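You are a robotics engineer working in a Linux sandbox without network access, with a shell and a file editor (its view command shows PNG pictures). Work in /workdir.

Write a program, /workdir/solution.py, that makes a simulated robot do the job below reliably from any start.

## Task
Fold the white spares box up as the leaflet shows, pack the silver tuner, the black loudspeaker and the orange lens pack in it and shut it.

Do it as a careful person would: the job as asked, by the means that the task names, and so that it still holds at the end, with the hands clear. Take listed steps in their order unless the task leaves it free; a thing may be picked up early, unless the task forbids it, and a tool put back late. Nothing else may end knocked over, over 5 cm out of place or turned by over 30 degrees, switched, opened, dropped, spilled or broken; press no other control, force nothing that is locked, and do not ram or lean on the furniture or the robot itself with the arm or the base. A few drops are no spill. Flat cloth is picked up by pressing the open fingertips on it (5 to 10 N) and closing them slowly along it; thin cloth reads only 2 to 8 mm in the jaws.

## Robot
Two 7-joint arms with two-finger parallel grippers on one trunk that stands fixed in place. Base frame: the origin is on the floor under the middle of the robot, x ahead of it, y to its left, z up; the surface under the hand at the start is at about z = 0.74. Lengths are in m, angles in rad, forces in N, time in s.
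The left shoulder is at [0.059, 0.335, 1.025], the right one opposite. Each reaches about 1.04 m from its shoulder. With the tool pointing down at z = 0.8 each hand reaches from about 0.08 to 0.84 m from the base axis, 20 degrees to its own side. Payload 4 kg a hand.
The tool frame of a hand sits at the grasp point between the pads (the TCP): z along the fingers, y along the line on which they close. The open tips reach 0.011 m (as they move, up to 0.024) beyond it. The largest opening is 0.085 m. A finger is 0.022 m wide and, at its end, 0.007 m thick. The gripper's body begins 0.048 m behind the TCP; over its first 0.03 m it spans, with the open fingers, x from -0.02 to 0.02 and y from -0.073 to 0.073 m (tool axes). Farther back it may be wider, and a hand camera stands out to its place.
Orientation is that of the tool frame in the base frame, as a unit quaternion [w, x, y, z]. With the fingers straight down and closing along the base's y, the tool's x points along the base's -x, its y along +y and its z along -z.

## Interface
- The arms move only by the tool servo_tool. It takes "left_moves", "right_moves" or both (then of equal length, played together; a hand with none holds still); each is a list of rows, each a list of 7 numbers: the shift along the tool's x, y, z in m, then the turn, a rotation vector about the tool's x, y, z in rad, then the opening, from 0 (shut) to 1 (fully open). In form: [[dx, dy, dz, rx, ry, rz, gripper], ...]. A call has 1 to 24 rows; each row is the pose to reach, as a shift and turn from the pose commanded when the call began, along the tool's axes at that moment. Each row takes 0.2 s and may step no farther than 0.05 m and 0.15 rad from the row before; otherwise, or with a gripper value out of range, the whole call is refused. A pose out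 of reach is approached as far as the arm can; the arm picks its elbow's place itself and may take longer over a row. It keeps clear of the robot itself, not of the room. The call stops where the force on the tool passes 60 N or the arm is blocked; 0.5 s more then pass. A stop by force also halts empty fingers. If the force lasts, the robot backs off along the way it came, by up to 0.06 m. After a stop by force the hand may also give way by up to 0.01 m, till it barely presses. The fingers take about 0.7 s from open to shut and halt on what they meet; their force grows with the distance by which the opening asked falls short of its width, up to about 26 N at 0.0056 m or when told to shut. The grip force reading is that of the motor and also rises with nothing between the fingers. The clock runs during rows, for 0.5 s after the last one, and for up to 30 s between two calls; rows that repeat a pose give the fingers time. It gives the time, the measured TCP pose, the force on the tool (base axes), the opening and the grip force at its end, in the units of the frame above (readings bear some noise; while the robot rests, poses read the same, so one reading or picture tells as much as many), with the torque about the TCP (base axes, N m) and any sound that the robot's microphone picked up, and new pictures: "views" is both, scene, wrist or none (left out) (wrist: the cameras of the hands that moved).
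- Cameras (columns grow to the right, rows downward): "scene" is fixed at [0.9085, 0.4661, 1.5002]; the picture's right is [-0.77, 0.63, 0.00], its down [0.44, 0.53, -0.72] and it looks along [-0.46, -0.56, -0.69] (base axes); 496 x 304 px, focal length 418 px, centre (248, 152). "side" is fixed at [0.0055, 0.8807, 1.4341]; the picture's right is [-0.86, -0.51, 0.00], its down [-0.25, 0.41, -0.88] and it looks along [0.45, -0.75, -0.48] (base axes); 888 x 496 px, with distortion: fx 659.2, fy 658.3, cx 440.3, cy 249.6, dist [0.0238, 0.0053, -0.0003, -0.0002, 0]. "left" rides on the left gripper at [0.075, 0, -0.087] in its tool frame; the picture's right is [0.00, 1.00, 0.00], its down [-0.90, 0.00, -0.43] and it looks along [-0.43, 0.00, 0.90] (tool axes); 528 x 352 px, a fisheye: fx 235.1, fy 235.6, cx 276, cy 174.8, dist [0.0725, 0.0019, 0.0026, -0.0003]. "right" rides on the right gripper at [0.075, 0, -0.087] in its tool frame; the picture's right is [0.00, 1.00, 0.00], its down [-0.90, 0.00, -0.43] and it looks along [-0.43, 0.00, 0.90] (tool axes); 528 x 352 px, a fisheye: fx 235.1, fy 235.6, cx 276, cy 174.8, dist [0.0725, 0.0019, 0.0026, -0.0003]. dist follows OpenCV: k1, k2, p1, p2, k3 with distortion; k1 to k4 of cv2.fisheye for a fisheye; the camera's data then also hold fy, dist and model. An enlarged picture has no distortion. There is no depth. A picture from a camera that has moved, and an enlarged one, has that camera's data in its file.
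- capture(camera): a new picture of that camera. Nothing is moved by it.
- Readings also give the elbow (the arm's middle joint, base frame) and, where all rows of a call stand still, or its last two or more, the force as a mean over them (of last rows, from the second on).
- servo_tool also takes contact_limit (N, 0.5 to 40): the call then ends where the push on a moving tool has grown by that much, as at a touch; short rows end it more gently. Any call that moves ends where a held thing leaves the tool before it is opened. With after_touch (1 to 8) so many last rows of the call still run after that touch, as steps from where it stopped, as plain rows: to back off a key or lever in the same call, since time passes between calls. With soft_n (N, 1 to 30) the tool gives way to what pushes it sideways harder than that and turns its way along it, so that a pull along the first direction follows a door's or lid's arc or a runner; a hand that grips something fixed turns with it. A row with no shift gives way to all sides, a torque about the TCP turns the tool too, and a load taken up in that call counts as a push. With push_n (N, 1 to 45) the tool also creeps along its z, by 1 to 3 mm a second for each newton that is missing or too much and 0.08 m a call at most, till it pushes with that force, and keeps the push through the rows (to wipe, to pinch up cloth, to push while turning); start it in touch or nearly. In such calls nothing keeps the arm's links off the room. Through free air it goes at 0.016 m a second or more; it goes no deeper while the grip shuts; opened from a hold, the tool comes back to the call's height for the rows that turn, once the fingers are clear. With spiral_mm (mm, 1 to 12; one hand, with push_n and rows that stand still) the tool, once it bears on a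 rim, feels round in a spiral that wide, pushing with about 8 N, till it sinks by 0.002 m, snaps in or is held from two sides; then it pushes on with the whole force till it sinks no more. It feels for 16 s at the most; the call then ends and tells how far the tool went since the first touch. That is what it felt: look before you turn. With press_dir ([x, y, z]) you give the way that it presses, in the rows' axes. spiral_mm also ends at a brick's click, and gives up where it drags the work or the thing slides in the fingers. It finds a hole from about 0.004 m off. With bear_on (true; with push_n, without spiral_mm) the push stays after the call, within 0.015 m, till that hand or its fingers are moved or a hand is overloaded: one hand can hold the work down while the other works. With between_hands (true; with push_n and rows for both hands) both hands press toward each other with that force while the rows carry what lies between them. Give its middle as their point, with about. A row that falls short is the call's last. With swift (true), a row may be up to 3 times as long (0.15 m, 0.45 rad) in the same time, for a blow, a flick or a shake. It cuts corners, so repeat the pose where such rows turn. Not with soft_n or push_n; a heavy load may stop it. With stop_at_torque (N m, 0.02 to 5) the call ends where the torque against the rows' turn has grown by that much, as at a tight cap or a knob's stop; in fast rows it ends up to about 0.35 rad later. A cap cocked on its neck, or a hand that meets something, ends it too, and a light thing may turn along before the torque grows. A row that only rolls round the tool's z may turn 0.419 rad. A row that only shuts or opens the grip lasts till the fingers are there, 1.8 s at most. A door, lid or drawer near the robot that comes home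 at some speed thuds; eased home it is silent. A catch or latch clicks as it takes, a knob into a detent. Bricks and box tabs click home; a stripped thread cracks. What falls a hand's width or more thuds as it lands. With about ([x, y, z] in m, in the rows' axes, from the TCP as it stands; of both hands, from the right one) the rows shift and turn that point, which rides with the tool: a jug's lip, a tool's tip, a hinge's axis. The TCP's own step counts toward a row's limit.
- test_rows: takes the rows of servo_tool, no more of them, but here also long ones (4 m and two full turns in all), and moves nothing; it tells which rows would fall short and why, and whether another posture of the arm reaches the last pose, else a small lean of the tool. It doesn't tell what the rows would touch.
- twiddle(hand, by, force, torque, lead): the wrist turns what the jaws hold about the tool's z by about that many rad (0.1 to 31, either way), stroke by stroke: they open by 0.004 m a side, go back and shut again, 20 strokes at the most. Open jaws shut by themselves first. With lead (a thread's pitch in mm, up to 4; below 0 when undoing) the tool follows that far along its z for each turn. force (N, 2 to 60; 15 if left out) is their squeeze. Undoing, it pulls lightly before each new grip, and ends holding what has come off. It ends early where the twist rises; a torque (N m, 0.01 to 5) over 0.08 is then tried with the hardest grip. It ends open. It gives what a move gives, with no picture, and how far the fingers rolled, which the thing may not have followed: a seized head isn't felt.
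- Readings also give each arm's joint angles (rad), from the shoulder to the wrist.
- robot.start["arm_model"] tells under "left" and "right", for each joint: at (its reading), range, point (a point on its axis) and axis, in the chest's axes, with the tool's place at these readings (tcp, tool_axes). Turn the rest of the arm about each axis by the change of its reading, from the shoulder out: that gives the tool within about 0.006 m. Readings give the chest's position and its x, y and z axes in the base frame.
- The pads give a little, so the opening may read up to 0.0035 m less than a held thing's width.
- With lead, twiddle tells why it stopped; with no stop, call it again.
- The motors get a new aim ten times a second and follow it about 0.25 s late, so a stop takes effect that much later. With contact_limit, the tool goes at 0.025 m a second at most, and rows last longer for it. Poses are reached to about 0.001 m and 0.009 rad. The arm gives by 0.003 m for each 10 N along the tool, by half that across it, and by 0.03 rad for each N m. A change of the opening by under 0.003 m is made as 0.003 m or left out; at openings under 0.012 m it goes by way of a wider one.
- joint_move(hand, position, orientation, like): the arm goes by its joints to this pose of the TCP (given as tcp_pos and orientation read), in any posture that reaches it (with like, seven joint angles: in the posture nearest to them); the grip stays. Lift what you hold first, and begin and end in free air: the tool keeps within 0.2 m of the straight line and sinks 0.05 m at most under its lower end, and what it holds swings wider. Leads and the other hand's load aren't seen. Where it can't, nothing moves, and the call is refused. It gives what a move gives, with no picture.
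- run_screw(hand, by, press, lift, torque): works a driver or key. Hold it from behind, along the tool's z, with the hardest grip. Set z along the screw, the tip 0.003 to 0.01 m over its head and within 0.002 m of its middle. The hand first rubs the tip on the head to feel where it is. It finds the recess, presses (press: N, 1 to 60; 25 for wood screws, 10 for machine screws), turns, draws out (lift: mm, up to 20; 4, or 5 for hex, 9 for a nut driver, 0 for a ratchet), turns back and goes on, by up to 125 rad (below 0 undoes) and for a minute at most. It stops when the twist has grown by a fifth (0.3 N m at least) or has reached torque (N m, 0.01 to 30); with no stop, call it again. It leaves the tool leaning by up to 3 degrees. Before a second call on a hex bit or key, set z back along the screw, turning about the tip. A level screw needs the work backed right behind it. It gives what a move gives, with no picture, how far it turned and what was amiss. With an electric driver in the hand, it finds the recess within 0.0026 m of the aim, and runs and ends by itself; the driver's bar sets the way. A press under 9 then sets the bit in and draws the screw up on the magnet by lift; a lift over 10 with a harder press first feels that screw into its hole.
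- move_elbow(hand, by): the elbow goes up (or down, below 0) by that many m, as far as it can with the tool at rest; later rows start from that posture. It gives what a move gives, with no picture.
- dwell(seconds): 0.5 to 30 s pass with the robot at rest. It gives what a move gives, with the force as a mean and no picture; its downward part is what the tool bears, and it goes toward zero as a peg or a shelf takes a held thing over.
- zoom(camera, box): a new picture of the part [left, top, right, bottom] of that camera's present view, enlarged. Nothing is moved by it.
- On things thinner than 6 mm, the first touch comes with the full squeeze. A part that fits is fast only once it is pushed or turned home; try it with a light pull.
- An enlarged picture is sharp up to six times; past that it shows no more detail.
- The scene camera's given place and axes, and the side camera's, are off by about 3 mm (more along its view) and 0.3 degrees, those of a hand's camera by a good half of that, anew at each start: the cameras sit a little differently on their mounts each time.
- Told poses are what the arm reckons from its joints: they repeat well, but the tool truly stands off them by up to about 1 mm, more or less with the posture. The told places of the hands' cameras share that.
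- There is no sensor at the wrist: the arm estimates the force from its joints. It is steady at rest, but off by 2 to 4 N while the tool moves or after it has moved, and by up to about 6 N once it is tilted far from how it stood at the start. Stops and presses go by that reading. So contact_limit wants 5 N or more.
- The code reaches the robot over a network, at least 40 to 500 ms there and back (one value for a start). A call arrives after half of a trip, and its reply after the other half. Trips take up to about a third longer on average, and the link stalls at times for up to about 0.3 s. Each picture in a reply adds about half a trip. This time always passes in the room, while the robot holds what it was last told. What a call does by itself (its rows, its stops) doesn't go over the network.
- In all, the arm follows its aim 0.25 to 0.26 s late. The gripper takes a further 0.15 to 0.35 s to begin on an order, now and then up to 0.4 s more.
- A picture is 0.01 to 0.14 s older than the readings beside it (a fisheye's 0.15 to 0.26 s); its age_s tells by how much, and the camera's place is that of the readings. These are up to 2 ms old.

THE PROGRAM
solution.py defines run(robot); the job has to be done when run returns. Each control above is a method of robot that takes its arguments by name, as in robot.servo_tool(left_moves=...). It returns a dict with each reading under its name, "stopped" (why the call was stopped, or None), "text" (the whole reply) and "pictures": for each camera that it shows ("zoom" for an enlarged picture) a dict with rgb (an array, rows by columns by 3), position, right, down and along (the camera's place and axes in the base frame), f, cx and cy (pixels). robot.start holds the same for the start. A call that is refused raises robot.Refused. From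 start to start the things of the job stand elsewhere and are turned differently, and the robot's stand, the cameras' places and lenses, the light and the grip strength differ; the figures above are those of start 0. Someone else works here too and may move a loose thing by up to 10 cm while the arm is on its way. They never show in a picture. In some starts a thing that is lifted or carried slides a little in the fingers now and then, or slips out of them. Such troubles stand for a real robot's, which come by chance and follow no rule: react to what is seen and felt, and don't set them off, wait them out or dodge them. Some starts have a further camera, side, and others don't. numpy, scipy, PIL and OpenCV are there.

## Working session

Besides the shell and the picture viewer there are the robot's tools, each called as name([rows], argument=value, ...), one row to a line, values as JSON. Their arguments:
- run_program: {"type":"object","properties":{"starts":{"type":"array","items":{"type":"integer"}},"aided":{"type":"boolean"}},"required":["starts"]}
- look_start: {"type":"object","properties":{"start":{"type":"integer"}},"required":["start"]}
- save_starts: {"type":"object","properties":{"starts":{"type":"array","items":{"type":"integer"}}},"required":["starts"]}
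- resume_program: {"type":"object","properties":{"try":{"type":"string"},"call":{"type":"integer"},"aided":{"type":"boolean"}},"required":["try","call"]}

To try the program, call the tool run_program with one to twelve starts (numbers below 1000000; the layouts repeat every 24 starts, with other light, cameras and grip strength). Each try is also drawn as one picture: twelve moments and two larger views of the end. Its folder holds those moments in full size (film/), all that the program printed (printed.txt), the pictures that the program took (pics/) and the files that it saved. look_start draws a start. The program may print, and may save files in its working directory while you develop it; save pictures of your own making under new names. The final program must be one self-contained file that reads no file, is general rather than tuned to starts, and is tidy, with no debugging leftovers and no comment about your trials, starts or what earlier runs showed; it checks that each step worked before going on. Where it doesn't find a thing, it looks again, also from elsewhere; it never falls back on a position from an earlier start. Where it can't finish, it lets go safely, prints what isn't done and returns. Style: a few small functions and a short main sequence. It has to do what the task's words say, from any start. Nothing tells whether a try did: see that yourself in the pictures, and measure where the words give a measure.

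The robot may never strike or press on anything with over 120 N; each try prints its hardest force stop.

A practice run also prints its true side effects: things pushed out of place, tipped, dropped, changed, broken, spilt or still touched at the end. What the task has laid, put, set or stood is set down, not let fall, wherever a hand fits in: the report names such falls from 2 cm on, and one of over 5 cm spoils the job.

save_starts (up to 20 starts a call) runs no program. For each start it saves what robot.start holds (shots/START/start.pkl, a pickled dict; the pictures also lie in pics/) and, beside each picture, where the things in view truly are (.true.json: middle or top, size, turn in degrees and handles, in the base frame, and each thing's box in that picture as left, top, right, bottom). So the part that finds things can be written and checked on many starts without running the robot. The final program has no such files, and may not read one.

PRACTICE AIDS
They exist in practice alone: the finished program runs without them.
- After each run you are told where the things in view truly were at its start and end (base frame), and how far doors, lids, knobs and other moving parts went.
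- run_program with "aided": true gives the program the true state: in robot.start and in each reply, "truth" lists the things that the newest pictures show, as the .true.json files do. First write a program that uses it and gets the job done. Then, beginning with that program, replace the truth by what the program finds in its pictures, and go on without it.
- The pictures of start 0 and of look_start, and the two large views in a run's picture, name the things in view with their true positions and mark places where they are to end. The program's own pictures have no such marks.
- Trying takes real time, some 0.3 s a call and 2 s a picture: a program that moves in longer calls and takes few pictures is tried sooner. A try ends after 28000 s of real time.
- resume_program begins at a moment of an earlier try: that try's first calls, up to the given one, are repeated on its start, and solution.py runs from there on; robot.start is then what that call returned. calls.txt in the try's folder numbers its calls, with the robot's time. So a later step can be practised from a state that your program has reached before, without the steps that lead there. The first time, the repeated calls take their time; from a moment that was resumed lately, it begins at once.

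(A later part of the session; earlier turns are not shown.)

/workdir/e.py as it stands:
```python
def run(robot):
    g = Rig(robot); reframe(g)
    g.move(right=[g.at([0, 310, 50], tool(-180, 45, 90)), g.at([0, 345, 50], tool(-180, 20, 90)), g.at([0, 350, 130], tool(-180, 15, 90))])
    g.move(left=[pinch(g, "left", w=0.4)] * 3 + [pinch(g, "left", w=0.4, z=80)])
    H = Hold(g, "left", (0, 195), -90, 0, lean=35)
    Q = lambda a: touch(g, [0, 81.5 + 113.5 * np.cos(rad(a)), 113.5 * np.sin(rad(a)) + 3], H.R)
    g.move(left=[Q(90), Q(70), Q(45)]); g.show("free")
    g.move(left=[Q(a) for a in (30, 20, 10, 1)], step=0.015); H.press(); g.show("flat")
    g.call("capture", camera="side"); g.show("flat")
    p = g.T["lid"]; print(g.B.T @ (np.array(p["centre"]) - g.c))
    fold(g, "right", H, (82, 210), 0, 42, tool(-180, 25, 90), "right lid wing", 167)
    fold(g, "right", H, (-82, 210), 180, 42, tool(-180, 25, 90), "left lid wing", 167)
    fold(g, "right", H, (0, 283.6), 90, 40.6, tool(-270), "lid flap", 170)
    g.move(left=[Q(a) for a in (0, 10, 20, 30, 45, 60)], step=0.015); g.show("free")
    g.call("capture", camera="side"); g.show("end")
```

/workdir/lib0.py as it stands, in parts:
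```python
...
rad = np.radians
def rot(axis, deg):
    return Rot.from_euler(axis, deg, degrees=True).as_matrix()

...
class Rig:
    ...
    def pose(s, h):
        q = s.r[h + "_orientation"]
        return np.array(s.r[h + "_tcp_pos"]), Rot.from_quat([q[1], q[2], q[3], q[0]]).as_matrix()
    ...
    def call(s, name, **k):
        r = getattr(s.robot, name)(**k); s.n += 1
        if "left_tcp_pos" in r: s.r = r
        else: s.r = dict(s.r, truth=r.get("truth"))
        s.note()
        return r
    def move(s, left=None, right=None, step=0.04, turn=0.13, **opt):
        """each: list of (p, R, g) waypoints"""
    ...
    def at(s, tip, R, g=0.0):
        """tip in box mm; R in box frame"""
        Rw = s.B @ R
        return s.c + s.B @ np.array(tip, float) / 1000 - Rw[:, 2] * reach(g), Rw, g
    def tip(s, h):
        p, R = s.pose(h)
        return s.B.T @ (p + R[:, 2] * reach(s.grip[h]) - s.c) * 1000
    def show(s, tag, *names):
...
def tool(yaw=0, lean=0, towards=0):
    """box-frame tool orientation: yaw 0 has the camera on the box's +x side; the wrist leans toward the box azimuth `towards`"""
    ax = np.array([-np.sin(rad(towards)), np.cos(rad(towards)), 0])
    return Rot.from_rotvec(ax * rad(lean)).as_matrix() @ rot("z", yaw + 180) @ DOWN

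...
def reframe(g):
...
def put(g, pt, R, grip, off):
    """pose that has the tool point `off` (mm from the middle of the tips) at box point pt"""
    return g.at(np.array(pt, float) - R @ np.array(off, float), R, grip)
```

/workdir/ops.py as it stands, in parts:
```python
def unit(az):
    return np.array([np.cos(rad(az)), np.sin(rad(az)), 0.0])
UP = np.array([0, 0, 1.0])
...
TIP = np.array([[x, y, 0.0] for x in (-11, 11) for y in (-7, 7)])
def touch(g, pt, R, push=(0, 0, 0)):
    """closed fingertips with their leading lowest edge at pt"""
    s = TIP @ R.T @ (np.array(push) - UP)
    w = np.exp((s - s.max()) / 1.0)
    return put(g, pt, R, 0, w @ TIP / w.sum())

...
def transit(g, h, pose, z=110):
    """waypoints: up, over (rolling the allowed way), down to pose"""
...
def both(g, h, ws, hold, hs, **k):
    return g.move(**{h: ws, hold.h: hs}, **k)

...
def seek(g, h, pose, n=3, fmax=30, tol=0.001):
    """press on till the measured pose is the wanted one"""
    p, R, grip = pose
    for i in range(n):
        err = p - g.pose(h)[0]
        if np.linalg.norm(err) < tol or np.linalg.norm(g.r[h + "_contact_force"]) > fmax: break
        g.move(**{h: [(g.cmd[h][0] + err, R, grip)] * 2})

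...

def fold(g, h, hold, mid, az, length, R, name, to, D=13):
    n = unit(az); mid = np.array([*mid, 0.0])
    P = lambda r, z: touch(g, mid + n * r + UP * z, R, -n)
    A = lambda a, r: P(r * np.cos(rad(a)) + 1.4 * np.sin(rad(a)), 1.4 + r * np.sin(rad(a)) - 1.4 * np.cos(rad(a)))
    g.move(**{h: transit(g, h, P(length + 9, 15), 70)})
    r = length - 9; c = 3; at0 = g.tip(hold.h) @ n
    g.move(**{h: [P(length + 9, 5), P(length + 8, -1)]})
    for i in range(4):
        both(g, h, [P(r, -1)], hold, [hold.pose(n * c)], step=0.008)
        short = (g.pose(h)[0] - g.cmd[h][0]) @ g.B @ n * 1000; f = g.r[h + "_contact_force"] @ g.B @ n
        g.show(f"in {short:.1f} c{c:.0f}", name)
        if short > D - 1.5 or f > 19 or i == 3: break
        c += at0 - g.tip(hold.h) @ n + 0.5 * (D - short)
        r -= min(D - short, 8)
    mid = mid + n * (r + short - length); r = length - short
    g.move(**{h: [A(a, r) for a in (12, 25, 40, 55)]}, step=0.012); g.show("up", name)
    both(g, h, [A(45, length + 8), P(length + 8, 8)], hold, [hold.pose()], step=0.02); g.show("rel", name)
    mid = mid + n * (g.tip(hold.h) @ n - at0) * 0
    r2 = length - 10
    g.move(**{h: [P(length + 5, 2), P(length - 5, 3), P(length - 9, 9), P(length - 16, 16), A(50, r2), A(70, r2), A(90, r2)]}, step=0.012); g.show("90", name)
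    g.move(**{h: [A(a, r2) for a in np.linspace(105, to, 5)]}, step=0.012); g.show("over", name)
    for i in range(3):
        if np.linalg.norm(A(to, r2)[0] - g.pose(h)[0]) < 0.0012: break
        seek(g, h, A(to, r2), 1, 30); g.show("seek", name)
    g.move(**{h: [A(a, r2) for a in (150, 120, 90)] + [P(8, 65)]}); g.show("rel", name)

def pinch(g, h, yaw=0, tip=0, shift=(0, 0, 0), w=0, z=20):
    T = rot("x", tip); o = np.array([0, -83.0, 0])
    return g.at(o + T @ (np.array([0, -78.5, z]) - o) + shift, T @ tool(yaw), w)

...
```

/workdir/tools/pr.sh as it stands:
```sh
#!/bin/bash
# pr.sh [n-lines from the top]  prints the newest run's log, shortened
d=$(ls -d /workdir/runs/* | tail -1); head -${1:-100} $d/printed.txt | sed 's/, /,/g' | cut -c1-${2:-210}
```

resume_program(try="047_start0", call=101, aided=true)

```text
start 0: the program ran to its end; ended at 254 s after 42 calls; force stops 0; side effects: none; picture: runs/048_start0/film.png
truly, at the start (base frame, m): white spares box middle [0.559, -0.215, 0.741], turned -179.0 degrees; silver tuner middle [0.513, 0.183, 0.748], turned 106.0 degrees; white spares box inside top [0.559, -0.217, 0.743], turned -179.0 degrees; black loudspeaker middle [0.691, 0.078, 0.749], turned -34.0 degrees; orange lens pack middle [0.531, 0.071, 0.75], turned 28.0 degrees; white spares box right back ear middle [0.45, -0.323, 0.741], turned to 0.0 degrees (shut 90.0, open 0.0); white spares box right side middle [0.448, -0.217, 0.741], turned to 0.0 degrees (shut 90.0, open 0.0); white spares box back wall middle [0.561, -0.321, 0.741], turned to -0.0 degrees (shut 90.0, open 0.0); white spares box right lid wing middle [0.462, -0.428, 0.741], turned to 0.0 degrees (shut 90.0, open 0.0); black panel frame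 middle [0.516, 0.365, 0.744], turned -90.0 degrees; white spares box lid middle [0.563, -0.422, 0.741], turned to 0.0 degrees (shut 90.0, open 0.0); white spares box right front ear middle [0.446, -0.11, 0.741], turned to -0.0 degrees (shut 90.0, open 0.0); white spares box front wall middle [0.557, -0.109, 0.741], turned to -0.0 degrees (shut 90.0, open 0.0); white spares box left back ear middle [0.672, -0.319, 0.741], turned to 0.0 degrees (shut 90.0, open 0.0); white spares box left side middle [0.67, -0.213, 0.741], turned to 0.0 degrees (shut 90.0, open 0.0); small diffuser middle [0.696, 0.355, 0.761], turned -90.0 degrees
truly, at the end (base frame, m): white spares box middle [0.542, -0.104, 0.741], turned -178.0 degrees; silver tuner middle [0.513, 0.183, 0.748], turned 106.0 degrees; white spares box inside top [0.543, -0.106, 0.743], turned -178.0 degrees; black loudspeaker middle [0.691, 0.078, 0.749], turned -34.0 degrees; orange lens pack middle [0.531, 0.071, 0.75], turned 28.0 degrees; white spares box lid flap middle [0.554, -0.364, 0.837], turned to 92.5 degrees (shut 90.0, open 0.0); white spares box lid middle [0.551, -0.302, 0.79], turned to -1.0 degrees (shut 90.0, open 0.0); white spares box back wall middle [0.547, -0.209, 0.751], turned to 23.4 degrees (shut 90.0, open 0.0); white spares box right back ear middle [0.487, -0.187, 0.766], turned to 86.3 degrees (shut 90.0, open 0.0); white spares box left back ear middle [0.605, -0.181, 0.766], turned to 87.7 degrees (shut 90.0, open 0.0); white spares box right lid wing middle [0.45, -0.309, 0.792], turned to 0.5 degrees (shut 90.0, open 0.0); white spares box left lid wing middle [0.652, -0.3, 0.791], turned to 0.2 degrees (shut 90.0, open 0.0); white spares box right side middle [0.456, -0.108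, 0.766], turned to 89.9 degrees (shut 90.0, open 0.0); white spares box left side middle [0.629, -0.101, 0.766], turned to 90.0 degrees (shut 90.0, open 0.0); white spares box wall top middle [0.539, -0.026, 0.791], turned to 87.2 degrees (shut 90.0, open 0.0); white spares box inner wall middle [0.539, -0.03, 0.767], turned to 92.0 degrees (shut 90.0, open 0.0)
truly, parts that move: white spares box right back ear turns from 90 (shut) to 0 (open) degrees: 0 at the start, 0 to 89.3 on the way, 86.3 at the end; white spares box right side turns from 90 (shut) to 0 (open) degrees: 0 at the start, 0 to 90 on the way, 89.9 at the end; white spares box back wall turns from 90 (shut) to 0 (open) degrees: -0 at the start, -2.1 to 84.7 on the way, 23.4 at the end; white spares box right lid wing turns from 90 (shut) to 0 (open) degrees: 0 at the start, 0 to 0.5 on the way, 0.5 at the end; white spares box lid turns from 90 (shut) to 0 (open) degrees: 0 at the start, -1 to 11.5 on the way, -1 at the end; white spares box right front ear turns from 90 (shut) to 0 (open) degrees: -0 at the start, -0 to -0 on the way, -0 at the end; white spares box front wall turns from 90 (shut) to 0 (open) degrees: -0 at the start, -0 to 90.5 on the way, 89.4 at the end; white spares box left back ear turns from 90 (shut) to 0 (open) degrees: 0 at the start, 0 to 89.3 on the way, 87.7 at the end
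, 1, -1] box[-9, 9, 36] y-178 t25 RLW=0 
[20] 223s in 1.6 c3: L[-9.8, 200.1, 3.8] F[-3, -6, 16] R[-127.7, 203.6, 4.2] F[-3, 0, 3] box[-17, 7, 33] y-178 t23 LLW=0 BW=23 
[21] 224s in 2.0 c9: L[-9.7, 200.3, 3.8] F[3, -9, 18] R[-120.1, 204.2, 3.7] F[-3, 0, 4] box[-17, 7, 33] y-178 t23 LLW=0 
[22] 224s in 2.1 c14: L[-11.2, 202.1, 3.7] F[8, -8, 19] R[-112.3, 204.0, 3.8] F[-3, 0, 3] box[-17, 7, 33] y-178 t23 LLW=0 
[23] 225s in 2.3 c19: L[-13.3, 203.6, 3.6] F[9, -7, 18] R[-104.4, 204.1, 4.1] F[-5, 0, 3] box[-18, 7, 33] y-178 t23 LLW=0 
[24] 227s up: L[-14.5, 204.6, 3.3] F[7, -4, 17] R[-87.0, 204.2, 37.1] F[-1, -1, 0] box[-19, 8, 33] y-177 t23 LLW=0 
[25] 228s rel: L[-10.5, 202.9, 4.1] F[-8, 1, 12] R[-113.3, 203.9, 11.1] F[-1, 1, 1] box[-15, 7, 34] y-177 t23 LLW=0 
[26] 230s 90: L[-10.3, 202.8, 4.0] F[-8, 1, 12] R[-64.8, 204.1, 36.9] F[-1, 2, -1] box[-15, 7, 34] y-177 t23 LLW=0 
[27] 232s over: L[-9.4, 202.9, 3.9] F[-6, 0, 13] R[-34.0, 204.6, 14.5] F[-5, 0, 3] box[-14, 7, 34] y-177 t23 LLW=0 
[28] 232s seek: L[-8.8, 202.6, 4.0] F[-4, -1, 13] R[-32.0, 204.3, 13.3] F[-5, 1, 4] box[-14, 7, 34] y-177 t23 LLW=0 
[29] 234s rel: L[-8.5, 202.6, 4.0] F[-6, 0, 13] R[-71.9, 204.0, 68.2] F[-1, -1, -1] box[-13, 7, 34] y-177 t23 LLW=0 
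[32] 240s in 8.1 c3: L[-8.4, 202.6, 3.9] F[-3, -6, 15] R[-1.6, 334.6, 0.2] F[-1, 11, 0] box[-13, 7, 34] y-177 t23 LF=1 
[33] 241s in 12.8 c6: L[-8.5, 203.1, 3.7] F[-1, -11, 16] R[-1.5, 334.6, 1.3] F[-2, 15, 0] box[-13, 7, 34] y-177 t23 LF=2 
[34] 243s up: L[-8.5, 203.2, 3.7] F[-1, -10, 16] R[-1.4, 322.6, 29.6] F[1, 14, 8] box[-13, 7, 34] y-177 t23 LF=46 
[35] 244s rel: L[-8.4, 203.2, 4.0] F[-5, -1, 13] R[-1.1, 342.6, 8.7] F[0, -1, 2] box[-13, 7, 34] y-177 t23 LF=19 
[36] 246s 90: L[-8.5, 203.2, 4.0] F[-5, -1, 13] R[-0.2, 296.6, 31.8] F[-1, 4, 0] box[-13, 7, 34] y-177 t23 LF=88 
[37] 248s over: L[-8.5, 203.2, 4.0] F[-5, -1, 12] R[-1.3, 263.6, 9.5] F[0, 0, 4] box[-13, 7, 34] y-177 t23 LF=166 
[38] 249s seek: L[-8.4, 203.2, 4.0] F[-5, -1, 13] R[-1.1, 263.5, 8.8] F[-2, -1, 3] box[-13, 7, 34] y-177 t23 LF=168 
[39] 250s seek: L[-8.4, 203.2, 4.0] F[-5, -1, 13] R[0.7, 263.5, 7.5] F[-3, -1, 3] box[-13, 7, 34] y-177 t23 LF=170 
[40] 251s rel: L[-8.4, 203.2, 4.0] F[-5, -1, 13] R[-0.5, 301.7, 65.5] F[-2, 1, 1] box[-13, 7, 34] y-177 t23 LF=93 
[41] 254s free: L[0.7, 144.2, 104.5] F[-1, 1, -2] R[-1.1, 302.2, 65.2] F[-2, 1, 1] box[-11, -3, 1] y-178 t0 
[42] 254s end: L[0.7, 144.2, 104.5] F[-1, 1, -2] R[-1.1, 302.2, 65.2] F[-2, 1, 1] box[-11, -3, 1] y-178 t0
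```

```bash
cd /workdir; sh tools/pr.sh 22
```

```text
[3] 199s free: L[0.7,167.8,86.1] F[-2,-1,-2] R[-0.1,349.5,130.3] F[0,0,0] box[0,0,1] y-178 t0 WT=87 IW=92 LS=90 RS=90 LBE=89 RBE=87 BW=30 
[5] 202s flat: L[-0.6,201.9,3.7] F[3,-8,18] R[0.3,349.2,130.7] F[0,0,1] box[0,10,37] y-178 t26 BW=26 
[6] 202s flat: L[-0.6,201.9,3.7] F[3,-8,18] R[0.3,349.2,130.7] F[0,0,1] box[0,10,37] y-178 t26 
[0.00081021 0.20907032 0.001     ]
[9] 207s in 6.3 c3: L[-2.2,202.4,3.8] F[-2,-4,16] R[132.6,202.7,2.4] F[10,2,1] box[-2,10,37] y-178 t26 RLW=0 
[10] 208s in 9.4 c8: L[-2.6,201.7,4.0] F[-7,-2,14] R[129.2,201.9,2.4] F[14,3,2] box[-5,9,36] y-178 t25 RLW=0 
[11] 209s in 10.5 c11: L[-1.6,201.7,3.8] F[-10,-1,14] R[126.9,201.9,2.5] F[16,2,4] box[-7,9,36] y-178 t25 RLW=0 
[12] 209s in 11.0 c13: L[0.5,201.7,3.9] F[-10,0,13] R[124.8,201.7,2.4] F[16,2,1] box[-9,8,36] y-178 t25 RLW=0 
[13] 211s up: L[1.1,202.0,3.9] F[-9,0,14] R[100.5,203.3,29.6] F[0,0,-2] box[-9,8,36] y-178 t25 RLW=0 
[14] 213s rel: L[1.3,202.0,3.7] F[5,-5,18] R[131.5,203.8,11.1] F[-1,1,-1] box[-9,8,36] y-178 t25 RLW=0 
[15] 215s 90: L[1.3,202.0,3.7] F[5,-5,18] R[83.0,203.8,37.3] F[-2,0,-1] box[-9,8,36] y-178 t25 RLW=0 
[16] 216s over: L[1.2,202.1,3.7] F[4,-5,18] R[50.3,204.0,13.4] F[-2,1,1] box[-9,8,36] y-178 t25 RLW=0 
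[17] 218s rel: L[1.2,202.1,3.7] F[4,-5,18] R[89.5,203.9,68.8] F[-2,1,-1] box[-9,9,36] y-178 t25 RLW=0 
[20] 223s in 1.6 c3: L[-9.8,200.1,3.8] F[-3,-6,16] R[-127.7,203.6,4.2] F[-3,0,3] box[-17,7,33] y-178 t23 LLW=0 BW=23 
[21] 224s in 2.0 c9: L[-9.7,200.3,3.8] F[3,-9,18] R[-120.1,204.2,3.7] F[-3,0,4] box[-17,7,33] y-178 t23 LLW=0 
[22] 224s in 2.1 c14: L[-11.2,202.1,3.7] F[8,-8,19] R[-112.3,204.0,3.8] F[-3,0,3] box[-17,7,33] y-178 t23 LLW=0 
[23] 225s in 2.3 c19: L[-13.3,203.6,3.6] F[9,-7,18] R[-104.4,204.1,4.1] F[-5,0,3] box[-18,7,33] y-178 t23 LLW=0 
[24] 227s up: L[-14.5,204.6,3.3] F[7,-4,17] R[-87.0,204.2,37.1] F[-1,-1,0] box[-19,8,33] y-177 t23 LLW=0 
[25] 228s rel: L[-10.5,202.9,4.1] F[-8,1,12] R[-113.3,203.9,11.1] F[-1,1,1] box[-15,7,34] y-177 t23 LLW=0 
[26] 230s 90: L[-10.3,202.8,4.0] F[-8,1,12] R[-64.8,204.1,36.9] F[-1,2,-1] box[-15,7,34] y-177 t23 LLW=0 
[27] 232s over: L[-9.4,202.9,3.9] F[-6,0,13] R[-34.0,204.6,14.5] F[-5,0,3] box[-14,7,34] y-177 t23 LLW=0 
[28] 232s seek: L[-8.8,202.6,4.0] F[-4,-1,13] R[-32.0,204.3,13.3] F[-5,1,4] box[-14,7,34] y-177 t23 LLW=0 
```

```bash
cd /workdir; python3 - <<'EOF'
s=open('/workdir/ops.py').read()
i=s.index('def fold(g'); j=s.index('def pinch(')
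s=s[:i]+'''def fold(g, h, hold, mid, az, length, R, name, to, R2=None, F=16):
    n = unit(az); mid = np.array([*mid, 0.0]); R2 = R if R2 is None else R2
    P = lambda r, z, R=R: touch(g, mid + n * r + UP * z, R, -n)
    A = lambda a, r, R=R: P(r * np.cos(rad(a)) + 1.4 * np.sin(rad(a)), 1.4 + r * np.sin(rad(a)) - 1.4 * np.cos(rad(a)), R)
    g.move(**{h: transit(g, h, P(length + 16, 15), 70)})
    r = length - 9; c = 3; at0 = g.tip(hold.h) @ n; z = -1
    g.move(**{h: [P(length + 16, 5), P(length + 15, -1), P(length + 6, -1)]})
    f0 = g.r[h + "_contact_force"] @ g.B @ n
    for i in range(5):
        both(g, h, [P(r, z)], hold, [hold.pose(n * c)], step=0.008)
        d = (g.pose(h)[0] - g.cmd[h][0]) @ g.B * 1000; short = d @ n; f = g.r[h + "_contact_force"] @ g.B @ n
        g.show(f"in {short:.1f} c{c:.0f} f0 {f0:.0f} z{z:.1f}", name)
        if f > F - 1 and z + d[2] < 0.6 or i == 4: break
        c += at0 - g.tip(hold.h) @ n + 0.3 * (F - f)
        r -= np.clip((F - f) * 0.8, 0, 8); z -= max(0, z + d[2] + 0.3)
    mid = mid + n * (r + short - length); r = length - short
    g.move(**{h: [A(a, r) for a in (15, 35, 55)]}, step=0.012); g.show("up", name)
    both(g, h, [A(45, length + 8), P(length + 8, 8)], hold, [hold.pose()], step=0.02); g.show("rel", name)
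    r2 = length - 10
    g.move(**{h: [P(length + 5, 2), P(length - 5, 3), P(length - 9, 9), P(length - 16, 16), A(50, r2), A(70, r2), A(90, r2, R2)]}, step=0.012); g.show("90", name)
    g.move(**{h: [A(a, r2, R2) for a in np.linspace(105, to, 5)]}, step=0.012); g.show("over", name)
    for i in range(3):
        if np.linalg.norm(A(to, r2, R2)[0] - g.pose(h)[0]) < 0.0012: break
        seek(g, h, A(to, r2, R2), 1, 30); g.show("seek", name)
    g.move(**{h: [A(a, r2, R2) for a in (150, 120, 90)] + [P(8, 65, R2)]}); g.show("rel", name)

'''+s[j:]
open('/workdir/ops.py','w').write(s)
s=open('/workdir/e.py').read()
s=s.replace('lean=35)','lean=35, depth=30)')
s=s.replace('42, tool(-180, 25, 90), "right lid wing", 167)','42, tool(-180), "right lid wing", 167, tool(-180, 20, 90))')
s=s.replace('42, tool(-180, 25, 90), "left lid wing", 167)','42, tool(-180), "left lid wing", 167, tool(-180, 20, 90))')
s=s.replace('(0, 283.6)','(0, 292)')
open('/workdir/e.py','w').write(s)
EOF
cat lib0.py ops.py e.py > solution.py
```

```text
(no output)
```

resume_program(try="047_start0", call=101, aided=true)

```text
start 0: the program ran to its end; ended at 254 s after 42 calls; force stops 0; side effects: none; picture: runs/049_start0/film.png
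truly, at the start (base frame, m): white spares box middle [0.559, -0.215, 0.741], turned -179.0 degrees; silver tuner middle [0.513, 0.183, 0.748], turned 106.0 degrees; white spares box inside top [0.559, -0.217, 0.743], turned -179.0 degrees; black loudspeaker middle [0.691, 0.078, 0.749], turned -34.0 degrees; orange lens pack middle [0.531, 0.071, 0.75], turned 28.0 degrees; white spares box right back ear middle [0.45, -0.323, 0.741], turned to 0.0 degrees (shut 90.0, open 0.0); white spares box right side middle [0.448, -0.217, 0.741], turned to 0.0 degrees (shut 90.0, open 0.0); white spares box back wall middle [0.561, -0.321, 0.741], turned to -0.0 degrees (shut 90.0, open 0.0); white spares box right lid wing middle [0.462, -0.428, 0.741], turned to 0.0 degrees (shut 90.0, open 0.0); black panel frame middle [0.516, 0.365, 0.744], turned -90.0 degrees; white spares box lid middle [0.563, -0.422, 0.741], turned to 0.0 degrees (shut 90.0, open 0.0); white spares box right front ear middle [0.446, -0.11, 0.741], turned to -0.0 degrees (shut 90.0, open 0.0); white spares box front wall middle [0.557, -0.109, 0.741], turned to -0.0 degrees (shut 90.0, open 0.0); white spares box left back ear middle [0.672, -0.319, 0.741], turned to 0.0 degrees (shut 90.0, open 0.0); white spares box left side middle [0.67, -0.213, 0.741], turned to 0.0 degrees (shut 90.0, open 0.0); small diffuser middle [0.696, 0.355, 0.761], turned -90.0 degrees
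truly, at the end (base frame, m): white spares box middle [0.525, -0.105, 0.741], turned -178.0 degrees; silver tuner middle [0.513, 0.183, 0.748], turned 106.0 degrees; white spares box inside top [0.525, -0.106, 0.743], turned -178.0 degrees; black loudspeaker middle [0.691, 0.078, 0.749], turned -34.0 degrees; orange lens pack middle [0.531, 0.071, 0.75], turned 28.0 degrees; white spares box lid flap middle [0.536, -0.364, 0.84], turned to 89.1 degrees (shut 90.0, open 0.0); white spares box lid middle [0.533, -0.301, 0.792], turned to -1.0 degrees (shut 90.0, open 0.0); white spares box left lid wing middle [0.617, -0.294, 0.81], turned to 83.9 degrees (shut 90.0, open 0.0); white spares box back wall middle [0.529, -0.209, 0.752], turned to 24.1 degrees (shut 90.0, open 0.0); white spares box right lid wing middle [0.449, -0.3, 0.81], turned to 84.8 degrees (shut 90.0, open 0.0); white spares box left back ear middle [0.587, -0.182, 0.766], turned to 87.7 degrees (shut 90.0, open 0.0); white spares box right back ear middle [0.469, -0.187, 0.766], turned to 86.4 degrees (shut 90.0, open 0.0); white spares box left side middle [0.612, -0.101, 0.766], turned to 90.0 degrees (shut 90.0, open 0.0); white spares box right side middle [0.439, -0.108, 0.766], turned to 89.9 degrees (shut 90.0, open 0.0); white spares box wall top middle [0.522, -0.026, 0.791], turned to 87.2 degrees (shut 90.0, open 0.0); white spares box inner wall middle [0.522, -0.03, 0.767], turned to 92.0 degrees (shut 90.0, open 0.0)
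truly, parts that move: white spares box right back ear turns from 90 (shut) to 0 (open) degrees: 0 at the start, 0 to 87.3 on the way, 86.4 at the end; white spares box right side turns from 90 (shut) to 0 (open) degrees: 0 at the start, 0 to 90 on the way, 89.9 at the end; white spares box back wall turns from 90 (shut) to 0 (open) degrees: -0 at the start, -0 to 30.5 on the way, 24.1 at the end; white spares box right lid wing turns from 90 (shut) to 0 (open) degrees: 0 at the start, 0 to 162.7 on the way, 84.8 at the end; white spares box lid turns from 90 (shut) to 0 (open) degrees: 0 at the start, -1 to 0.1 on the way, -1 at the end; white spares box right front ear turns from 90 (shut) to 0 (open) degrees: -0 at the start, -0 to 89.6 on the way, 89.6 at the end; white spares box front wall turns from 90 (shut) to 0 (open) degrees: -0 at the start, -0 to 89.5 on the way, 89.4 at the end; white spares box left back ear turns from 90 (shut) to 0 (open) degrees: 0 at the start, 0 to 88.7 on the way, 87.7 at the end
 204.1, 3.4] F[12, -12, 30] R[-136.8, 212.7, 1.2] F[-15, 2, 3] box[-3, 11, 36] y-177 t25 LLW=1 
[21] 224s in 11.5 c24 f0 8 z-6.1: L[-13.7, 207.2, 3.4] F[16, -9, 30] R[-136.7, 212.7, 0.8] F[-17, 2, 3] box[-3, 11, 36] y-177 t25 LLW=0 
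[22] 225s in 11.5 c28 f0 8 z-7.2: L[-17.8, 208.8, 3.9] F[17, -6, 30] R[-136.7, 212.7, 0.7] F[-17, 2, 5] box[-3, 11, 36] y-177 t25 LLW=0 
[23] 226s in 11.5 c29 f0 8 z-8.1: L[-17.8, 208.8, 3.9] F[17, -6, 29] R[-136.7, 212.7, 0.7] F[-16, 2, 7] box[-3, 11, 36] y-177 t25 LLW=0 
[24] 227s up: L[-17.9, 208.8, 3.8] F[16, -5, 29] R[-120.8, 212.6, 32.9] F[-13, 2, 5] box[-3, 11, 36] y-177 t25 LLW=53 
[25] 228s rel: L[-15.6, 206.8, 3.9] F[-11, 7, 20] R[-144.8, 210.4, 7.8] F[0, 0, 2] box[-1, 9, 36] y-177 t25 LLW=22 
[26] 231s 90: L[-12.6, 205.9, 3.9] F[-8, 3, 23] R[-98.1, 205.4, 36.4] F[-4, 2, -1] box[2, 9, 36] y-178 t25 LLW=82 
[27] 232s over: L[-12.5, 205.9, 3.9] F[-8, 4, 22] R[-64.3, 204.5, 15.8] F[-1, 0, 6] box[2, 9, 36] y-178 t25 LLW=155 
[28] 233s seek: L[-12.5, 205.9, 3.9] F[-8, 3, 22] R[-63.3, 204.5, 11.7] F[-1, 2, 5] box[2, 9, 36] y-178 t25 LLW=162 
[29] 235s rel: L[-12.5, 205.9, 3.9] F[-8, 3, 22] R[-102.1, 203.9, 68.2] F[-3, 0, -1] box[2, 9, 36] y-178 t25 LLW=84 
[32] 241s in 1.3 c3 f0 1 z-1.0: L[-12.2, 205.9, 3.8] F[-6, -3, 24] R[-0.4, 336.1, -0.6] F[-1, 3, 2] box[2, 9, 36] y-178 t25 LF=1 
[33] 242s in 8.9 c7 f0 1 z-1.0: L[-12.3, 206.0, 3.7] F[-3, -11, 27] R[-0.2, 336.0, -0.5] F[-1, 14, 2] box[2, 9, 36] y-178 t25 LF=1 
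[34] 243s in 10.8 c8 f0 1 z-1.0: L[-12.3, 206.0, 3.7] F[-3, -11, 27] R[-0.2, 335.9, -0.4] F[-1, 15, 2] box[2, 9, 36] y-178 t25 LF=1 
[35] 244s up: L[-12.2, 206.1, 3.7] F[-4, -10, 26] R[-0.4, 319.3, 28.4] F[-1, 8, 6] box[2, 9, 36] y-178 t25 LF=57 
[36] 245s rel: L[-12.2, 205.9, 3.9] F[-8, 3, 23] R[-0.5, 343.7, 7.8] F[-1, -1, 3] box[2, 9, 36] y-178 t25 LF=27 
[37] 247s 90: L[-12.2, 205.9, 3.9] F[-8, 3, 22] R[0.2, 298.0, 31.7] F[0, 3, 0] box[2, 9, 36] y-178 t25 LF=88 
[38] 249s over: L[-12.1, 205.9, 3.9] F[-8, 3, 23] R[-0.8, 264.8, 9.2] F[-2, -1, 5] box[2, 9, 36] y-178 t25 LF=167 
[39] 250s seek: L[-12.1, 205.9, 3.9] F[-8, 3, 23] R[-0.6, 264.7, 8.4] F[-3, 0, 5] box[2, 9, 36] y-178 t25 LF=168 
[40] 251s rel: L[-12.1, 205.9, 3.9] F[-8, 3, 23] R[0.1, 302.8, 64.9] F[-1, 0, 0] box[2, 9, 36] y-178 t25 LF=89 
[41] 254s free: L[0.2, 143.6, 105.1] F[-1, 0, -2] R[-0.2, 302.7, 64.9] F[-2, 0, 0] box[6, -2, 1] y-178 t0 BW=24 
[42] 254s end: L[0.2, 143.6, 105.1] F[-1, 0, -2] R[-0.2, 302.7, 64.9] F[-2, 0, 0] box[6, -2, 1] y-178 t0
```

```bash
cd /workdir; sh tools/pr.sh 22
```

```text
[3] 199s free: L[0.7,167.8,86.1] F[-2,-1,-2] R[-0.1,349.5,130.3] F[0,0,0] box[0,0,1] y-178 t0 WT=87 IW=92 LS=90 RS=90 LBE=89 RBE=87 BW=30 
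[5] 202s flat: L[-1.7,203.2,3.7] F[5,-11,28] R[0.5,349.3,131.2] F[0,1,1] box[-1,11,37] y-178 t26 BW=26 
[6] 202s flat: L[-1.7,203.2,3.7] F[5,-11,28] R[0.5,349.3,131.2] F[0,1,1] box[-1,11,37] y-178 t26 
[-1.43843282e-04  2.10114244e-01  1.00000000e-03]
[9] 208s in 7.3 c3 f0 -1 z-1.0: L[-1.8,203.4,3.7] F[1,-8,27] R[133.7,209.7,-0.2] F[9,0,3] box[-1,11,37] y-178 t26 RLW=0 
[10] 209s in 12.6 c5 f0 -1 z-1.1: L[-2.0,203.5,3.8] F[-1,-7,26] R[133.6,209.7,-0.2] F[18,0,9] box[-1,11,37] y-178 t26 RLW=0 
[11] 210s up: L[-5.3,204.0,3.8] F[-4,-3,24] R[122.1,211.5,24.5] F[16,2,7] box[-3,11,37] y-177 t26 RLW=37 
[12] 211s rel: L[-5.3,204.1,3.8] F[1,-5,26] R[140.3,209.8,8.2] F[-2,-1,2] box[-3,11,37] y-177 t26 RLW=16 
[13] 214s 90: L[-5.3,204.1,3.8] F[1,-5,27] R[94.4,203.8,35.6] F[3,0,1] box[-3,11,37] y-177 t26 RLW=84 
[14] 215s over: L[-5.3,204.1,3.8] F[1,-4,26] R[58.8,203.6,15.1] F[-2,-1,4] box[-3,12,37] y-177 t26 RLW=158 
[15] 216s seek: L[-5.3,204.2,3.8] F[1,-4,26] R[58.8,203.5,12.4] F[-3,1,5] box[-3,12,37] y-177 t26 RLW=163 
[16] 217s rel: L[-5.4,204.2,3.8] F[1,-4,26] R[98.6,203.8,67.5] F[-2,1,-1] box[-3,12,37] y-177 t26 RLW=85 
[19] 222s in 9.9 c3 f0 8 z-1.0: L[-8.3,203.8,3.5] F[1,-7,26] R[-136.6,212.8,3.4] F[-15,2,2] box[-3,11,36] y-177 t25 LLW=4 
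[20] 223s in 10.8 c13 f0 8 z-4.7: L[-8.3,204.1,3.4] F[12,-12,30] R[-136.8,212.7,1.2] F[-15,2,3] box[-3,11,36] y-177 t25 LLW=1 
[21] 224s in 11.5 c24 f0 8 z-6.1: L[-13.7,207.2,3.4] F[16,-9,30] R[-136.7,212.7,0.8] F[-17,2,3] box[-3,11,36] y-177 t25 LLW=0 
[22] 225s in 11.5 c28 f0 8 z-7.2: L[-17.8,208.8,3.9] F[17,-6,30] R[-136.7,212.7,0.7] F[-17,2,5] box[-3,11,36] y-177 t25 LLW=0 
[23] 226s in 11.5 c29 f0 8 z-8.1: L[-17.8,208.8,3.9] F[17,-6,29] R[-136.7,212.7,0.7] F[-16,2,7] box[-3,11,36] y-177 t25 LLW=0 
[24] 227s up: L[-17.9,208.8,3.8] F[16,-5,29] R[-120.8,212.6,32.9] F[-13,2,5] box[-3,11,36] y-177 t25 LLW=53 
[25] 228s rel: L[-15.6,206.8,3.9] F[-11,7,20] R[-144.8,210.4,7.8] F[0,0,2] box[-1,9,36] y-177 t25 LLW=22 
[26] 231s 90: L[-12.6,205.9,3.9] F[-8,3,23] R[-98.1,205.4,36.4] F[-4,2,-1] box[2,9,36] y-178 t25 LLW=82 
[27] 232s over: L[-12.5,205.9,3.9] F[-8,4,22] R[-64.3,204.5,15.8] F[-1,0,6] box[2,9,36] y-178 t25 LLW=155 
[28] 233s seek: L[-12.5,205.9,3.9] F[-8,3,22] R[-63.3,204.5,11.7] F[-1,2,5] box[2,9,36] y-178 t25 LLW=162 
```

```bash
cd /workdir; cat >> ops.py <<'EOF'

def on_lid(g, a, th, s, lean, off=0, yaw=-180):
    """closed tips on the lid's outside, s from the lid hinge; back wall at a, lid folded th"""
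    pt = np.array([0, 81.5, 1.4]) + rot("x", a) @ [0, 49, 0] + rot("x", a + th) @ [0, s, -1.4 - off]
    R = tool(yaw, lean, 90); n = rot("x", a + th) @ UP
    k = TIP @ R.T @ n; w = np.exp(k - k.max())
    return put(g, pt, R, 0, w @ TIP / w.sum())

def shut(g):
    h = "right"; L = lambda *a, **k: on_lid(g, *a, **k)
    Rl = tool(270, 20, -90)
    stop = lambda y, z=42: put(g, [0, y, z], Rl, 1.0, [-11, 0, 0])
    g.move(left=transit(g, "left", stop(-100), 90), right=transit(g, h, g.at([0, 310, 40], tool(-180, 30, 90)), 110))
    g.move(left=[stop(-84)], right=[g.at([0, 270, 35], tool(-180, 50, 90)), L(24, 0, 135, 62, 18)]); g.show("under")
    g.move(right=[L(35, 0, 135, 62), L(45, 0, 135, 62), L(55, 0, 130, 62), L(60, 0, 80, 62), L(65, 0, 45, 58)], step=0.02); g.show("65")
    g.move(right=[L(78, 0, 38, 52), L(90, 0, 32, 45), L(90, 10, 32, 45)], step=0.01); g.show("90")
    for th, lean in ((25, 40), (40, 35), (55, 28), (65, 24), (73, 20), (80, 18), (86, 16), (91, 15)):
        g.move(right=[L(90, th, 32, lean)] * 2, step=0.01); g.show(f"th{th}")
        if th in (55, 73, 91): g.call("capture", camera="left")
EOF
python3 - <<'EOF'
s=open('/workdir/e.py').read()
s=s.replace('wing", 167','wing", 173').replace('flap", 170','flap", 177')
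s+='''    reframe(g); g.eyes = "side"; shut(g)
'''
open('/workdir/e.py','w').write(s)
EOF
cat lib0.py ops.py e.py > solution.py
```

```text
(no output)
```

resume_program(try="047_start0", call=101, aided=true)

```text
start 0: the program ran to its end; ended at 285 s after 72 calls; force stops 0; side effects: sb box front is still touched; sb box lid is still touched; picture: runs/050_start0/film.png
truly, at the start (base frame, m): white spares box middle [0.559, -0.215, 0.741], turned -179.0 degrees; silver tuner middle [0.513, 0.183, 0.748], turned 106.0 degrees; white spares box inside top [0.559, -0.217, 0.743], turned -179.0 degrees; black loudspeaker middle [0.691, 0.078, 0.749], turned -34.0 degrees; orange lens pack middle [0.531, 0.071, 0.75], turned 28.0 degrees; white spares box right back ear middle [0.45, -0.323, 0.741], turned to 0.0 degrees (shut 90.0, open 0.0); white spares box right side middle [0.448, -0.217, 0.741], turned to 0.0 degrees (shut 90.0, open 0.0); white spares box back wall middle [0.561, -0.321, 0.741], turned to -0.0 degrees (shut 90.0, open 0.0); white spares box right lid wing middle [0.462, -0.428, 0.741], turned to 0.0 degrees (shut 90.0, open 0.0); black panel frame middle [0.516, 0.365, 0.744], turned -90.0 degrees; white spares box lid middle [0.563, -0.422, 0.741], turned to 0.0 degrees (shut 90.0, open 0.0); white spares box right front ear middle [0.446, -0.11, 0.741], turned to -0.0 degrees (shut 90.0, open 0.0); white spares box front wall middle [0.557, -0.109, 0.741], turned to -0.0 degrees (shut 90.0, open 0.0); white spares box left back ear middle [0.672, -0.319, 0.741], turned to 0.0 degrees (shut 90.0, open 0.0); white spares box left side middle [0.67, -0.213, 0.741], turned to 0.0 degrees (shut 90.0, open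 0.0); small diffuser middle [0.696, 0.355, 0.761], turned -90.0 degrees
truly, at the end (base frame, m): white spares box middle [0.527, -0.103, 0.741], turned -178.0 degrees; silver tuner middle [0.513, 0.183, 0.748], turned 106.0 degrees; black loudspeaker middle [0.691, 0.078, 0.749], turned -34.0 degrees; orange lens pack middle [0.531, 0.071, 0.75], turned 28.0 degrees; white spares box wall top middle [0.523, -0.025, 0.791], turned to 86.9 degrees (shut 90.0, open 0.0); white spares box lid flap middle [0.524, -0.032, 0.785], turned to 97.5 degrees (shut 90.0, open 0.0); white spares box front wall middle [0.523, -0.021, 0.766], turned to 90.4 degrees (shut 90.0, open 0.0); white spares box lid middle [0.527, -0.108, 0.798], turned to 84.0 degrees (shut 90.0, open 0.0); white spares box back wall middle [0.53, -0.184, 0.766], turned to 90.5 degrees (shut 90.0, open 0.0); white spares box left back ear middle [0.589, -0.178, 0.766], turned to 90.5 degrees (shut 90.0, open 0.0); white spares box left lid wing middle [0.609, -0.099, 0.779], turned to 87.9 degrees (shut 90.0, open 0.0); white spares box right lid wing middle [0.444, -0.106, 0.779], turned to 88.6 degrees (shut 90.0, open 0.0); white spares box left side middle [0.613, -0.099, 0.766], turned to 90.0 degrees (shut 90.0, open 0.0); white spares box right side middle [0.44, -0.106, 0.766], turned to 89.9 degrees (shut 90.0, open 0.0); leaflet middle [0.889, -0.226, 0.873], turned -101.0 degrees; black panel frame middle [0.516, 0.365, 0.744], turned -90.0 degrees
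truly, parts that move: white spares box right back ear turns from 90 (shut) to 0 (open) degrees: 0 at the start, 0 to 90.3 on the way, 90.3 at the end; white spares box right side turns from 90 (shut) to 0 (open) degrees: 0 at the start, 0 to 90 on the way, 89.9 at the end; white spares box back wall turns from 90 (shut) to 0 (open) degrees: -0 at the start, -0 to 90.6 on the way, 90.5 at the end; white spares box right lid wing turns from 90 (shut) to 0 (open) degrees: 0 at the start, 0 to 168.9 on the way, 88.6 at the end; white spares box lid turns from 90 (shut) to 0 (open) degrees: 0 at the start, -1 to 84 on the way, 84 at the end; white spares box right front ear turns from 90 (shut) to 0 (open) degrees: -0 at the start, -0 to 90 on the way, 90 at the end; white spares box front wall turns from 90 (shut) to 0 (open) degrees: -0 at the start, -0 to 90.5 on the way, 90.4 at the end; white spares box left back ear turns from 90 (shut) to 0 (open) degrees: 0 at the start, 0 to 90.5 on the way, 90.5 at the end
 11.7 c8 f0 1 z-1.3: L[-12.6, 206.1, 3.6] F[-3, -11, 27] R[0.2, 336.5, 0.1] F[-1, 16, 2] box[1, 9, 36] y-178 t25 LF=1 
[35] 245s up: L[-12.6, 206.1, 3.5] F[-4, -10, 26] R[-0.0, 323.0, 30.6] F[3, 13, 10] box[1, 9, 36] y-178 t25 LF=49 
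[36] 246s rel: L[-12.7, 206.1, 3.8] F[-8, 3, 22] R[-0.3, 343.9, 7.9] F[-2, -1, 1] box[1, 9, 36] y-178 t25 LF=20 
[37] 248s 90: L[-12.6, 206.1, 3.8] F[-8, 3, 22] R[0.0, 298.1, 31.9] F[-1, 3, 0] box[1, 9, 36] y-178 t25 LF=89 
[38] 250s over: L[-12.6, 206.1, 3.8] F[-8, 3, 22] R[-0.4, 264.7, 6.5] F[-1, 3, 5] box[1, 9, 36] y-178 t25 LF=172 
[39] 251s seek: L[-12.5, 206.1, 3.8] F[-8, 3, 22] R[-0.4, 264.7, 6.3] F[0, 2, 9] box[1, 9, 36] y-178 t25 LF=172 
[40] 252s seek: L[-12.5, 206.1, 3.8] F[-9, 3, 22] R[-0.4, 264.7, 6.1] F[1, 2, 13] box[1, 9, 36] y-178 t25 LF=172 
[41] 253s seek: L[-12.5, 206.1, 3.8] F[-9, 3, 22] R[-0.4, 264.7, 6.1] F[2, 2, 15] box[1, 9, 36] y-178 t25 LF=172 
[42] 255s rel: L[-12.1, 206.0, 4.0] F[-8, 2, 22] R[-0.2, 303.6, 64.9] F[-1, -1, 0] box[1, 9, 36] y-178 t25 LF=98 
[43] 258s free: L[1.2, 143.8, 104.8] F[-1, 1, -2] R[-0.4, 303.6, 64.6] F[-1, 0, 0] box[4, -2, 1] y-178 t0 BW=24 
[44] 258s end: L[1.2, 143.8, 104.8] F[-1, 1, -2] R[-0.4, 303.6, 64.6] F[-1, 0, 0] box[4, -2, 1] y-178 t0 
[49] 271s under: L[0.2, -94.5, 38.3] F[-1, 0, -2] R[-1.0, 261.2, 52.7] F[0, 1, -2] box[0, 0, 1] y-178 t0 FW=89 RFE=90 
[51] 274s 65: L[0.3, -94.5, 38.4] F[-1, 0, -2] R[-0.2, 126.6, 80.8] F[-1, 1, 1] box[1, -1, 2] y-178 t0 L=4 BW=62 
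[53] 276s 90: L[0.1, -94.8, 38.4] F[-1, -1, -2] R[-0.6, 82.8, 77.5] F[-2, 2, -1] box[1, -2, 2] y-178 t0 RBE=90 BW=89 
[55] 277s th25: L[-0.2, -95.6, 38.2] F[0, -2, -2] R[-0.7, 76.4, 76.4] F[-1, 4, 0] box[1, -3, 2] y-178 t0 L=10 BW=90 
[57] 278s th40: L[-0.2, -96.6, 38.1] F[0, -4, -2] R[-1.0, 69.8, 73.4] F[-1, 6, 0] box[0, -4, 1] y-178 t0 L=22 LBE=90 
[59] 279s th55: L[-0.3, -96.6, 38.1] F[0, -4, -1] R[-1.2, 63.0, 69.5] F[-1, 7, 2] box[0, -4, 1] y-178 t0 L=39 
[62] 280s th65: L[-0.4, -96.5, 38.1] F[0, -5, -1] R[-1.2, 56.6, 65.7] F[-3, 4, 2] box[0, -4, 1] y-178 t0 L=54 
[64] 281s th73: L[-0.5, -95.6, 37.9] F[-1, -3, -2] R[-0.3, 50.2, 63.2] F[0, 3, 3] box[1, -3, 1] y-178 t0 L=66 
[67] 283s th80: L[-0.5, -95.5, 37.9] F[-1, -3, -2] R[-0.5, 45.7, 60.9] F[-1, 3, 2] box[1, -3, 1] y-178 t0 L=72 
[69] 284s th86: L[-0.6, -95.3, 37.9] F[-1, -3, -2] R[-1.2, 44.4, 58.3] F[-2, 3, 4] box[0, -3, 1] y-178 t0 L=78 
[71] 285s th91: L[-0.1, -94.7, 38.5] F[-1, -2, -2] R[-1.1, 43.2, 55.1] F[0, 2, 6] box[0, -2, 1] y-178 t0 L=84
```

```bash
cd /workdir; cat > e.py <<'EOF'
def run(robot):
    g = Rig(robot); reframe(g); g.eyes = "side"
    L = lambda *a, **k: on_lid(g, *a, **k)
    for th, s in ((87, 60), (88, 100), (89, 135), (91, 136), (93, 137)):
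        g.move(right=[L(90, th, s, 15)] * 2, step=0.01); g.show(f"th{th}", "lid", "back wall")
    g.move(right=[L(90, 88, 137, 15), L(90, 80, 137, 15)], step=0.005); g.show("up", "lid", "back wall")
    g.move(right=[L(90, 70, 137, 15), g.at([0, 150, 200], tool(-180, 15, 90))], step=0.02); g.show("up", "lid", "back wall")
    p, R = g.cmd["left"]; g.move(left=[(p + [0, 0.03, 0.06], R, 1)]); g.call("dwell", seconds=5); g.show("up", "lid", "back wall")
    g.call("capture", camera="left")
EOF
cat lib0.py ops.py e.py > solution.py; tail -1 runs/050_start0/calls.txt
```

```text
173 284.8 s capture
```

resume_program(try="050_start0", call=173, aided=true)

```text
start 0: the program ran to its end; ended at 304 s after 18 calls; force stops 0; side effects: none; picture: runs/051_start0/film.png
truly, at the start (base frame, m): white spares box middle [0.559, -0.215, 0.741], turned -179.0 degrees; silver tuner middle [0.513, 0.183, 0.748], turned 106.0 degrees; white spares box inside top [0.559, -0.217, 0.743], turned -179.0 degrees; black loudspeaker middle [0.691, 0.078, 0.749], turned -34.0 degrees; orange lens pack middle [0.531, 0.071, 0.75], turned 28.0 degrees; white spares box right back ear middle [0.45, -0.323, 0.741], turned to 0.0 degrees (shut 90.0, open 0.0); white spares box right side middle [0.448, -0.217, 0.741], turned to 0.0 degrees (shut 90.0, open 0.0); white spares box back wall middle [0.561, -0.321, 0.741], turned to -0.0 degrees (shut 90.0, open 0.0); white spares box right lid wing middle [0.462, -0.428, 0.741], turned to 0.0 degrees (shut 90.0, open 0.0); black panel frame middle [0.516, 0.365, 0.744], turned -90.0 degrees; white spares box lid middle [0.563, -0.422, 0.741], turned to 0.0 degrees (shut 90.0, open 0.0); white spares box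 right front ear middle [0.446, -0.11, 0.741], turned to -0.0 degrees (shut 90.0, open 0.0); white spares box front wall middle [0.557, -0.109, 0.741], turned to -0.0 degrees (shut 90.0, open 0.0); white spares box left back ear middle [0.672, -0.319, 0.741], turned to 0.0 degrees (shut 90.0, open 0.0); white spares box left side middle [0.67, -0.213, 0.741], turned to 0.0 degrees (shut 90.0, open 0.0); small diffuser middle [0.696, 0.355, 0.761], turned -90.0 degrees
truly, at the end (base frame, m): white spares box middle [0.526, -0.105, 0.741], turned -178.0 degrees; silver tuner middle [0.513, 0.183, 0.748], turned 106.0 degrees; white spares box inside top [0.526, -0.107, 0.743], turned -178.0 degrees; black loudspeaker middle [0.691, 0.078, 0.749], turned -34.0 degrees; orange lens pack middle [0.531, 0.071, 0.75], turned 28.0 degrees; white spares box wall top middle [0.523, -0.027, 0.791], turned to 86.7 degrees (shut 90.0, open 0.0); white spares box front wall middle [0.523, -0.023, 0.766], turned to 89.4 degrees (shut 90.0, open 0.0); white spares box inner wall middle [0.523, -0.03, 0.767], turned to 92.4 degrees (shut 90.0, open 0.0); white spares box lid flap middle [0.528, -0.153, 0.918], turned to 97.3 degrees (shut 90.0, open 0.0); white spares box lid middle [0.53, -0.194, 0.854], turned to 54.7 degrees (shut 90.0, open 0.0); white spares box right lid wing middle [0.447, -0.178, 0.851], turned to 88.6 degrees (shut 90.0, open 0.0); white spares box left lid wing middle [0.612, -0.172, 0.851], turned to 87.3 degrees (shut 90.0, open 0.0); white spares box left side middle [0.613, -0.102, 0.766], turned to 90.0 degrees (shut 90.0, open 0.0); white spares box right side middle [0.44, -0.109, 0.766], turned to 89.9 degrees (shut 90.0, open 0.0); white spares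 box back wall middle [0.53, -0.202, 0.761], turned to 52.4 degrees (shut 90.0, open 0.0); white spares box right back ear middle [0.471, -0.187, 0.766], turned to 87.4 degrees (shut 90.0, open 0.0)
truly, parts that move: white spares box right back ear turns from 90 (shut) to 0 (open) degrees: 0 at the start, 0 to 90.3 on the way, 87.4 at the end; white spares box right side turns from 90 (shut) to 0 (open) degrees: 0 at the start, 0 to 90 on the way, 89.9 at the end; white spares box back wall turns from 90 (shut) to 0 (open) degrees: -0 at the start, -0 to 90.6 on the way, 52.4 at the end; white spares box right lid wing turns from 90 (shut) to 0 (open) degrees: 0 at the start, 0 to 168.9 on the way, 88.6 at the end; white spares box lid turns from 90 (shut) to 0 (open) degrees: 0 at the start, -1 to 91 on the way, 54.7 at the end; white spares box right front ear turns from 90 (shut) to 0 (open) degrees: -0 at the start, -0 to 90 on the way, 89.9 at the end; white spares box front wall turns from 90 (shut) to 0 (open) degrees: -0 at the start, -0 to 90.5 on the way, 89.4 at the end; white spares box left back ear turns from 90 (shut) to 0 (open) degrees: 0 at the start, 0 to 90.5 on the way, 88.4 at the end
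[2] 286s th87: L[0.2, -91.3, 38.6] F[-1, 0, -2] R[1.0, 15.1, 55.3] F[-2, 2, 0] box[1, 1, 1] y-178 t0 WT=87 LF=97 FW=89 L=87 BW=90 LBE=90 RBE=90 LLW=88 RLW=89 LS=90 RS=90 
[4] 288s th88: L[-0.0, -91.6, 38.6] F[-1, -1, -2] R[0.2, -24.9, 55.2] F[-2, 2, 1] box[1, 1, 1] y-178 t0 L=88 BW=90 
[6] 290s th89: L[-2.5, -98.3, 37.6] F[1, -11, -2] R[-1.7, -53.2, 53.5] F[-1, 12, 2] box[1, 1, 1] y-178 t0 L=89 BW=90 
[8] 291s th91: L[-3.0, -99.6, 35.7] F[0, -12, -5] R[-2.3, -55.1, 51.9] F[-2, 13, 5] box[1, 1, 1] y-178 t0 L=90 BW=90 
[10] 292s th93: L[-2.8, -100.4, 33.6] F[-2, -12, -8] R[-2.6, -56.2, 48.9] F[-1, 14, 10] box[1, 1, 1] y-178 t0 L=91 BW=90 
[12] 294s up: L[-1.4, -94.3, 39.0] F[0, -5, -1] R[0.1, -54.1, 73.9] F[0, 5, 0] box[1, 1, 1] y-178 t0 L=84 BW=87 
[14] 297s up: L[-0.1, -91.6, 38.3] F[-1, 1, -1] R[0.9, 149.4, 199.0] F[-1, 0, -1] box[1, 2, 1] y-178 t0 L=55 BW=52 LBE=88 RBE=87 
[17] 304s up: L[-1.6, -121.8, 98.1] F[0, 1, -2] R[0.6, 149.2, 198.2] F[-1, 0, -1] box[1, 2, 1] y-178 t0 L=55 BW=52
```

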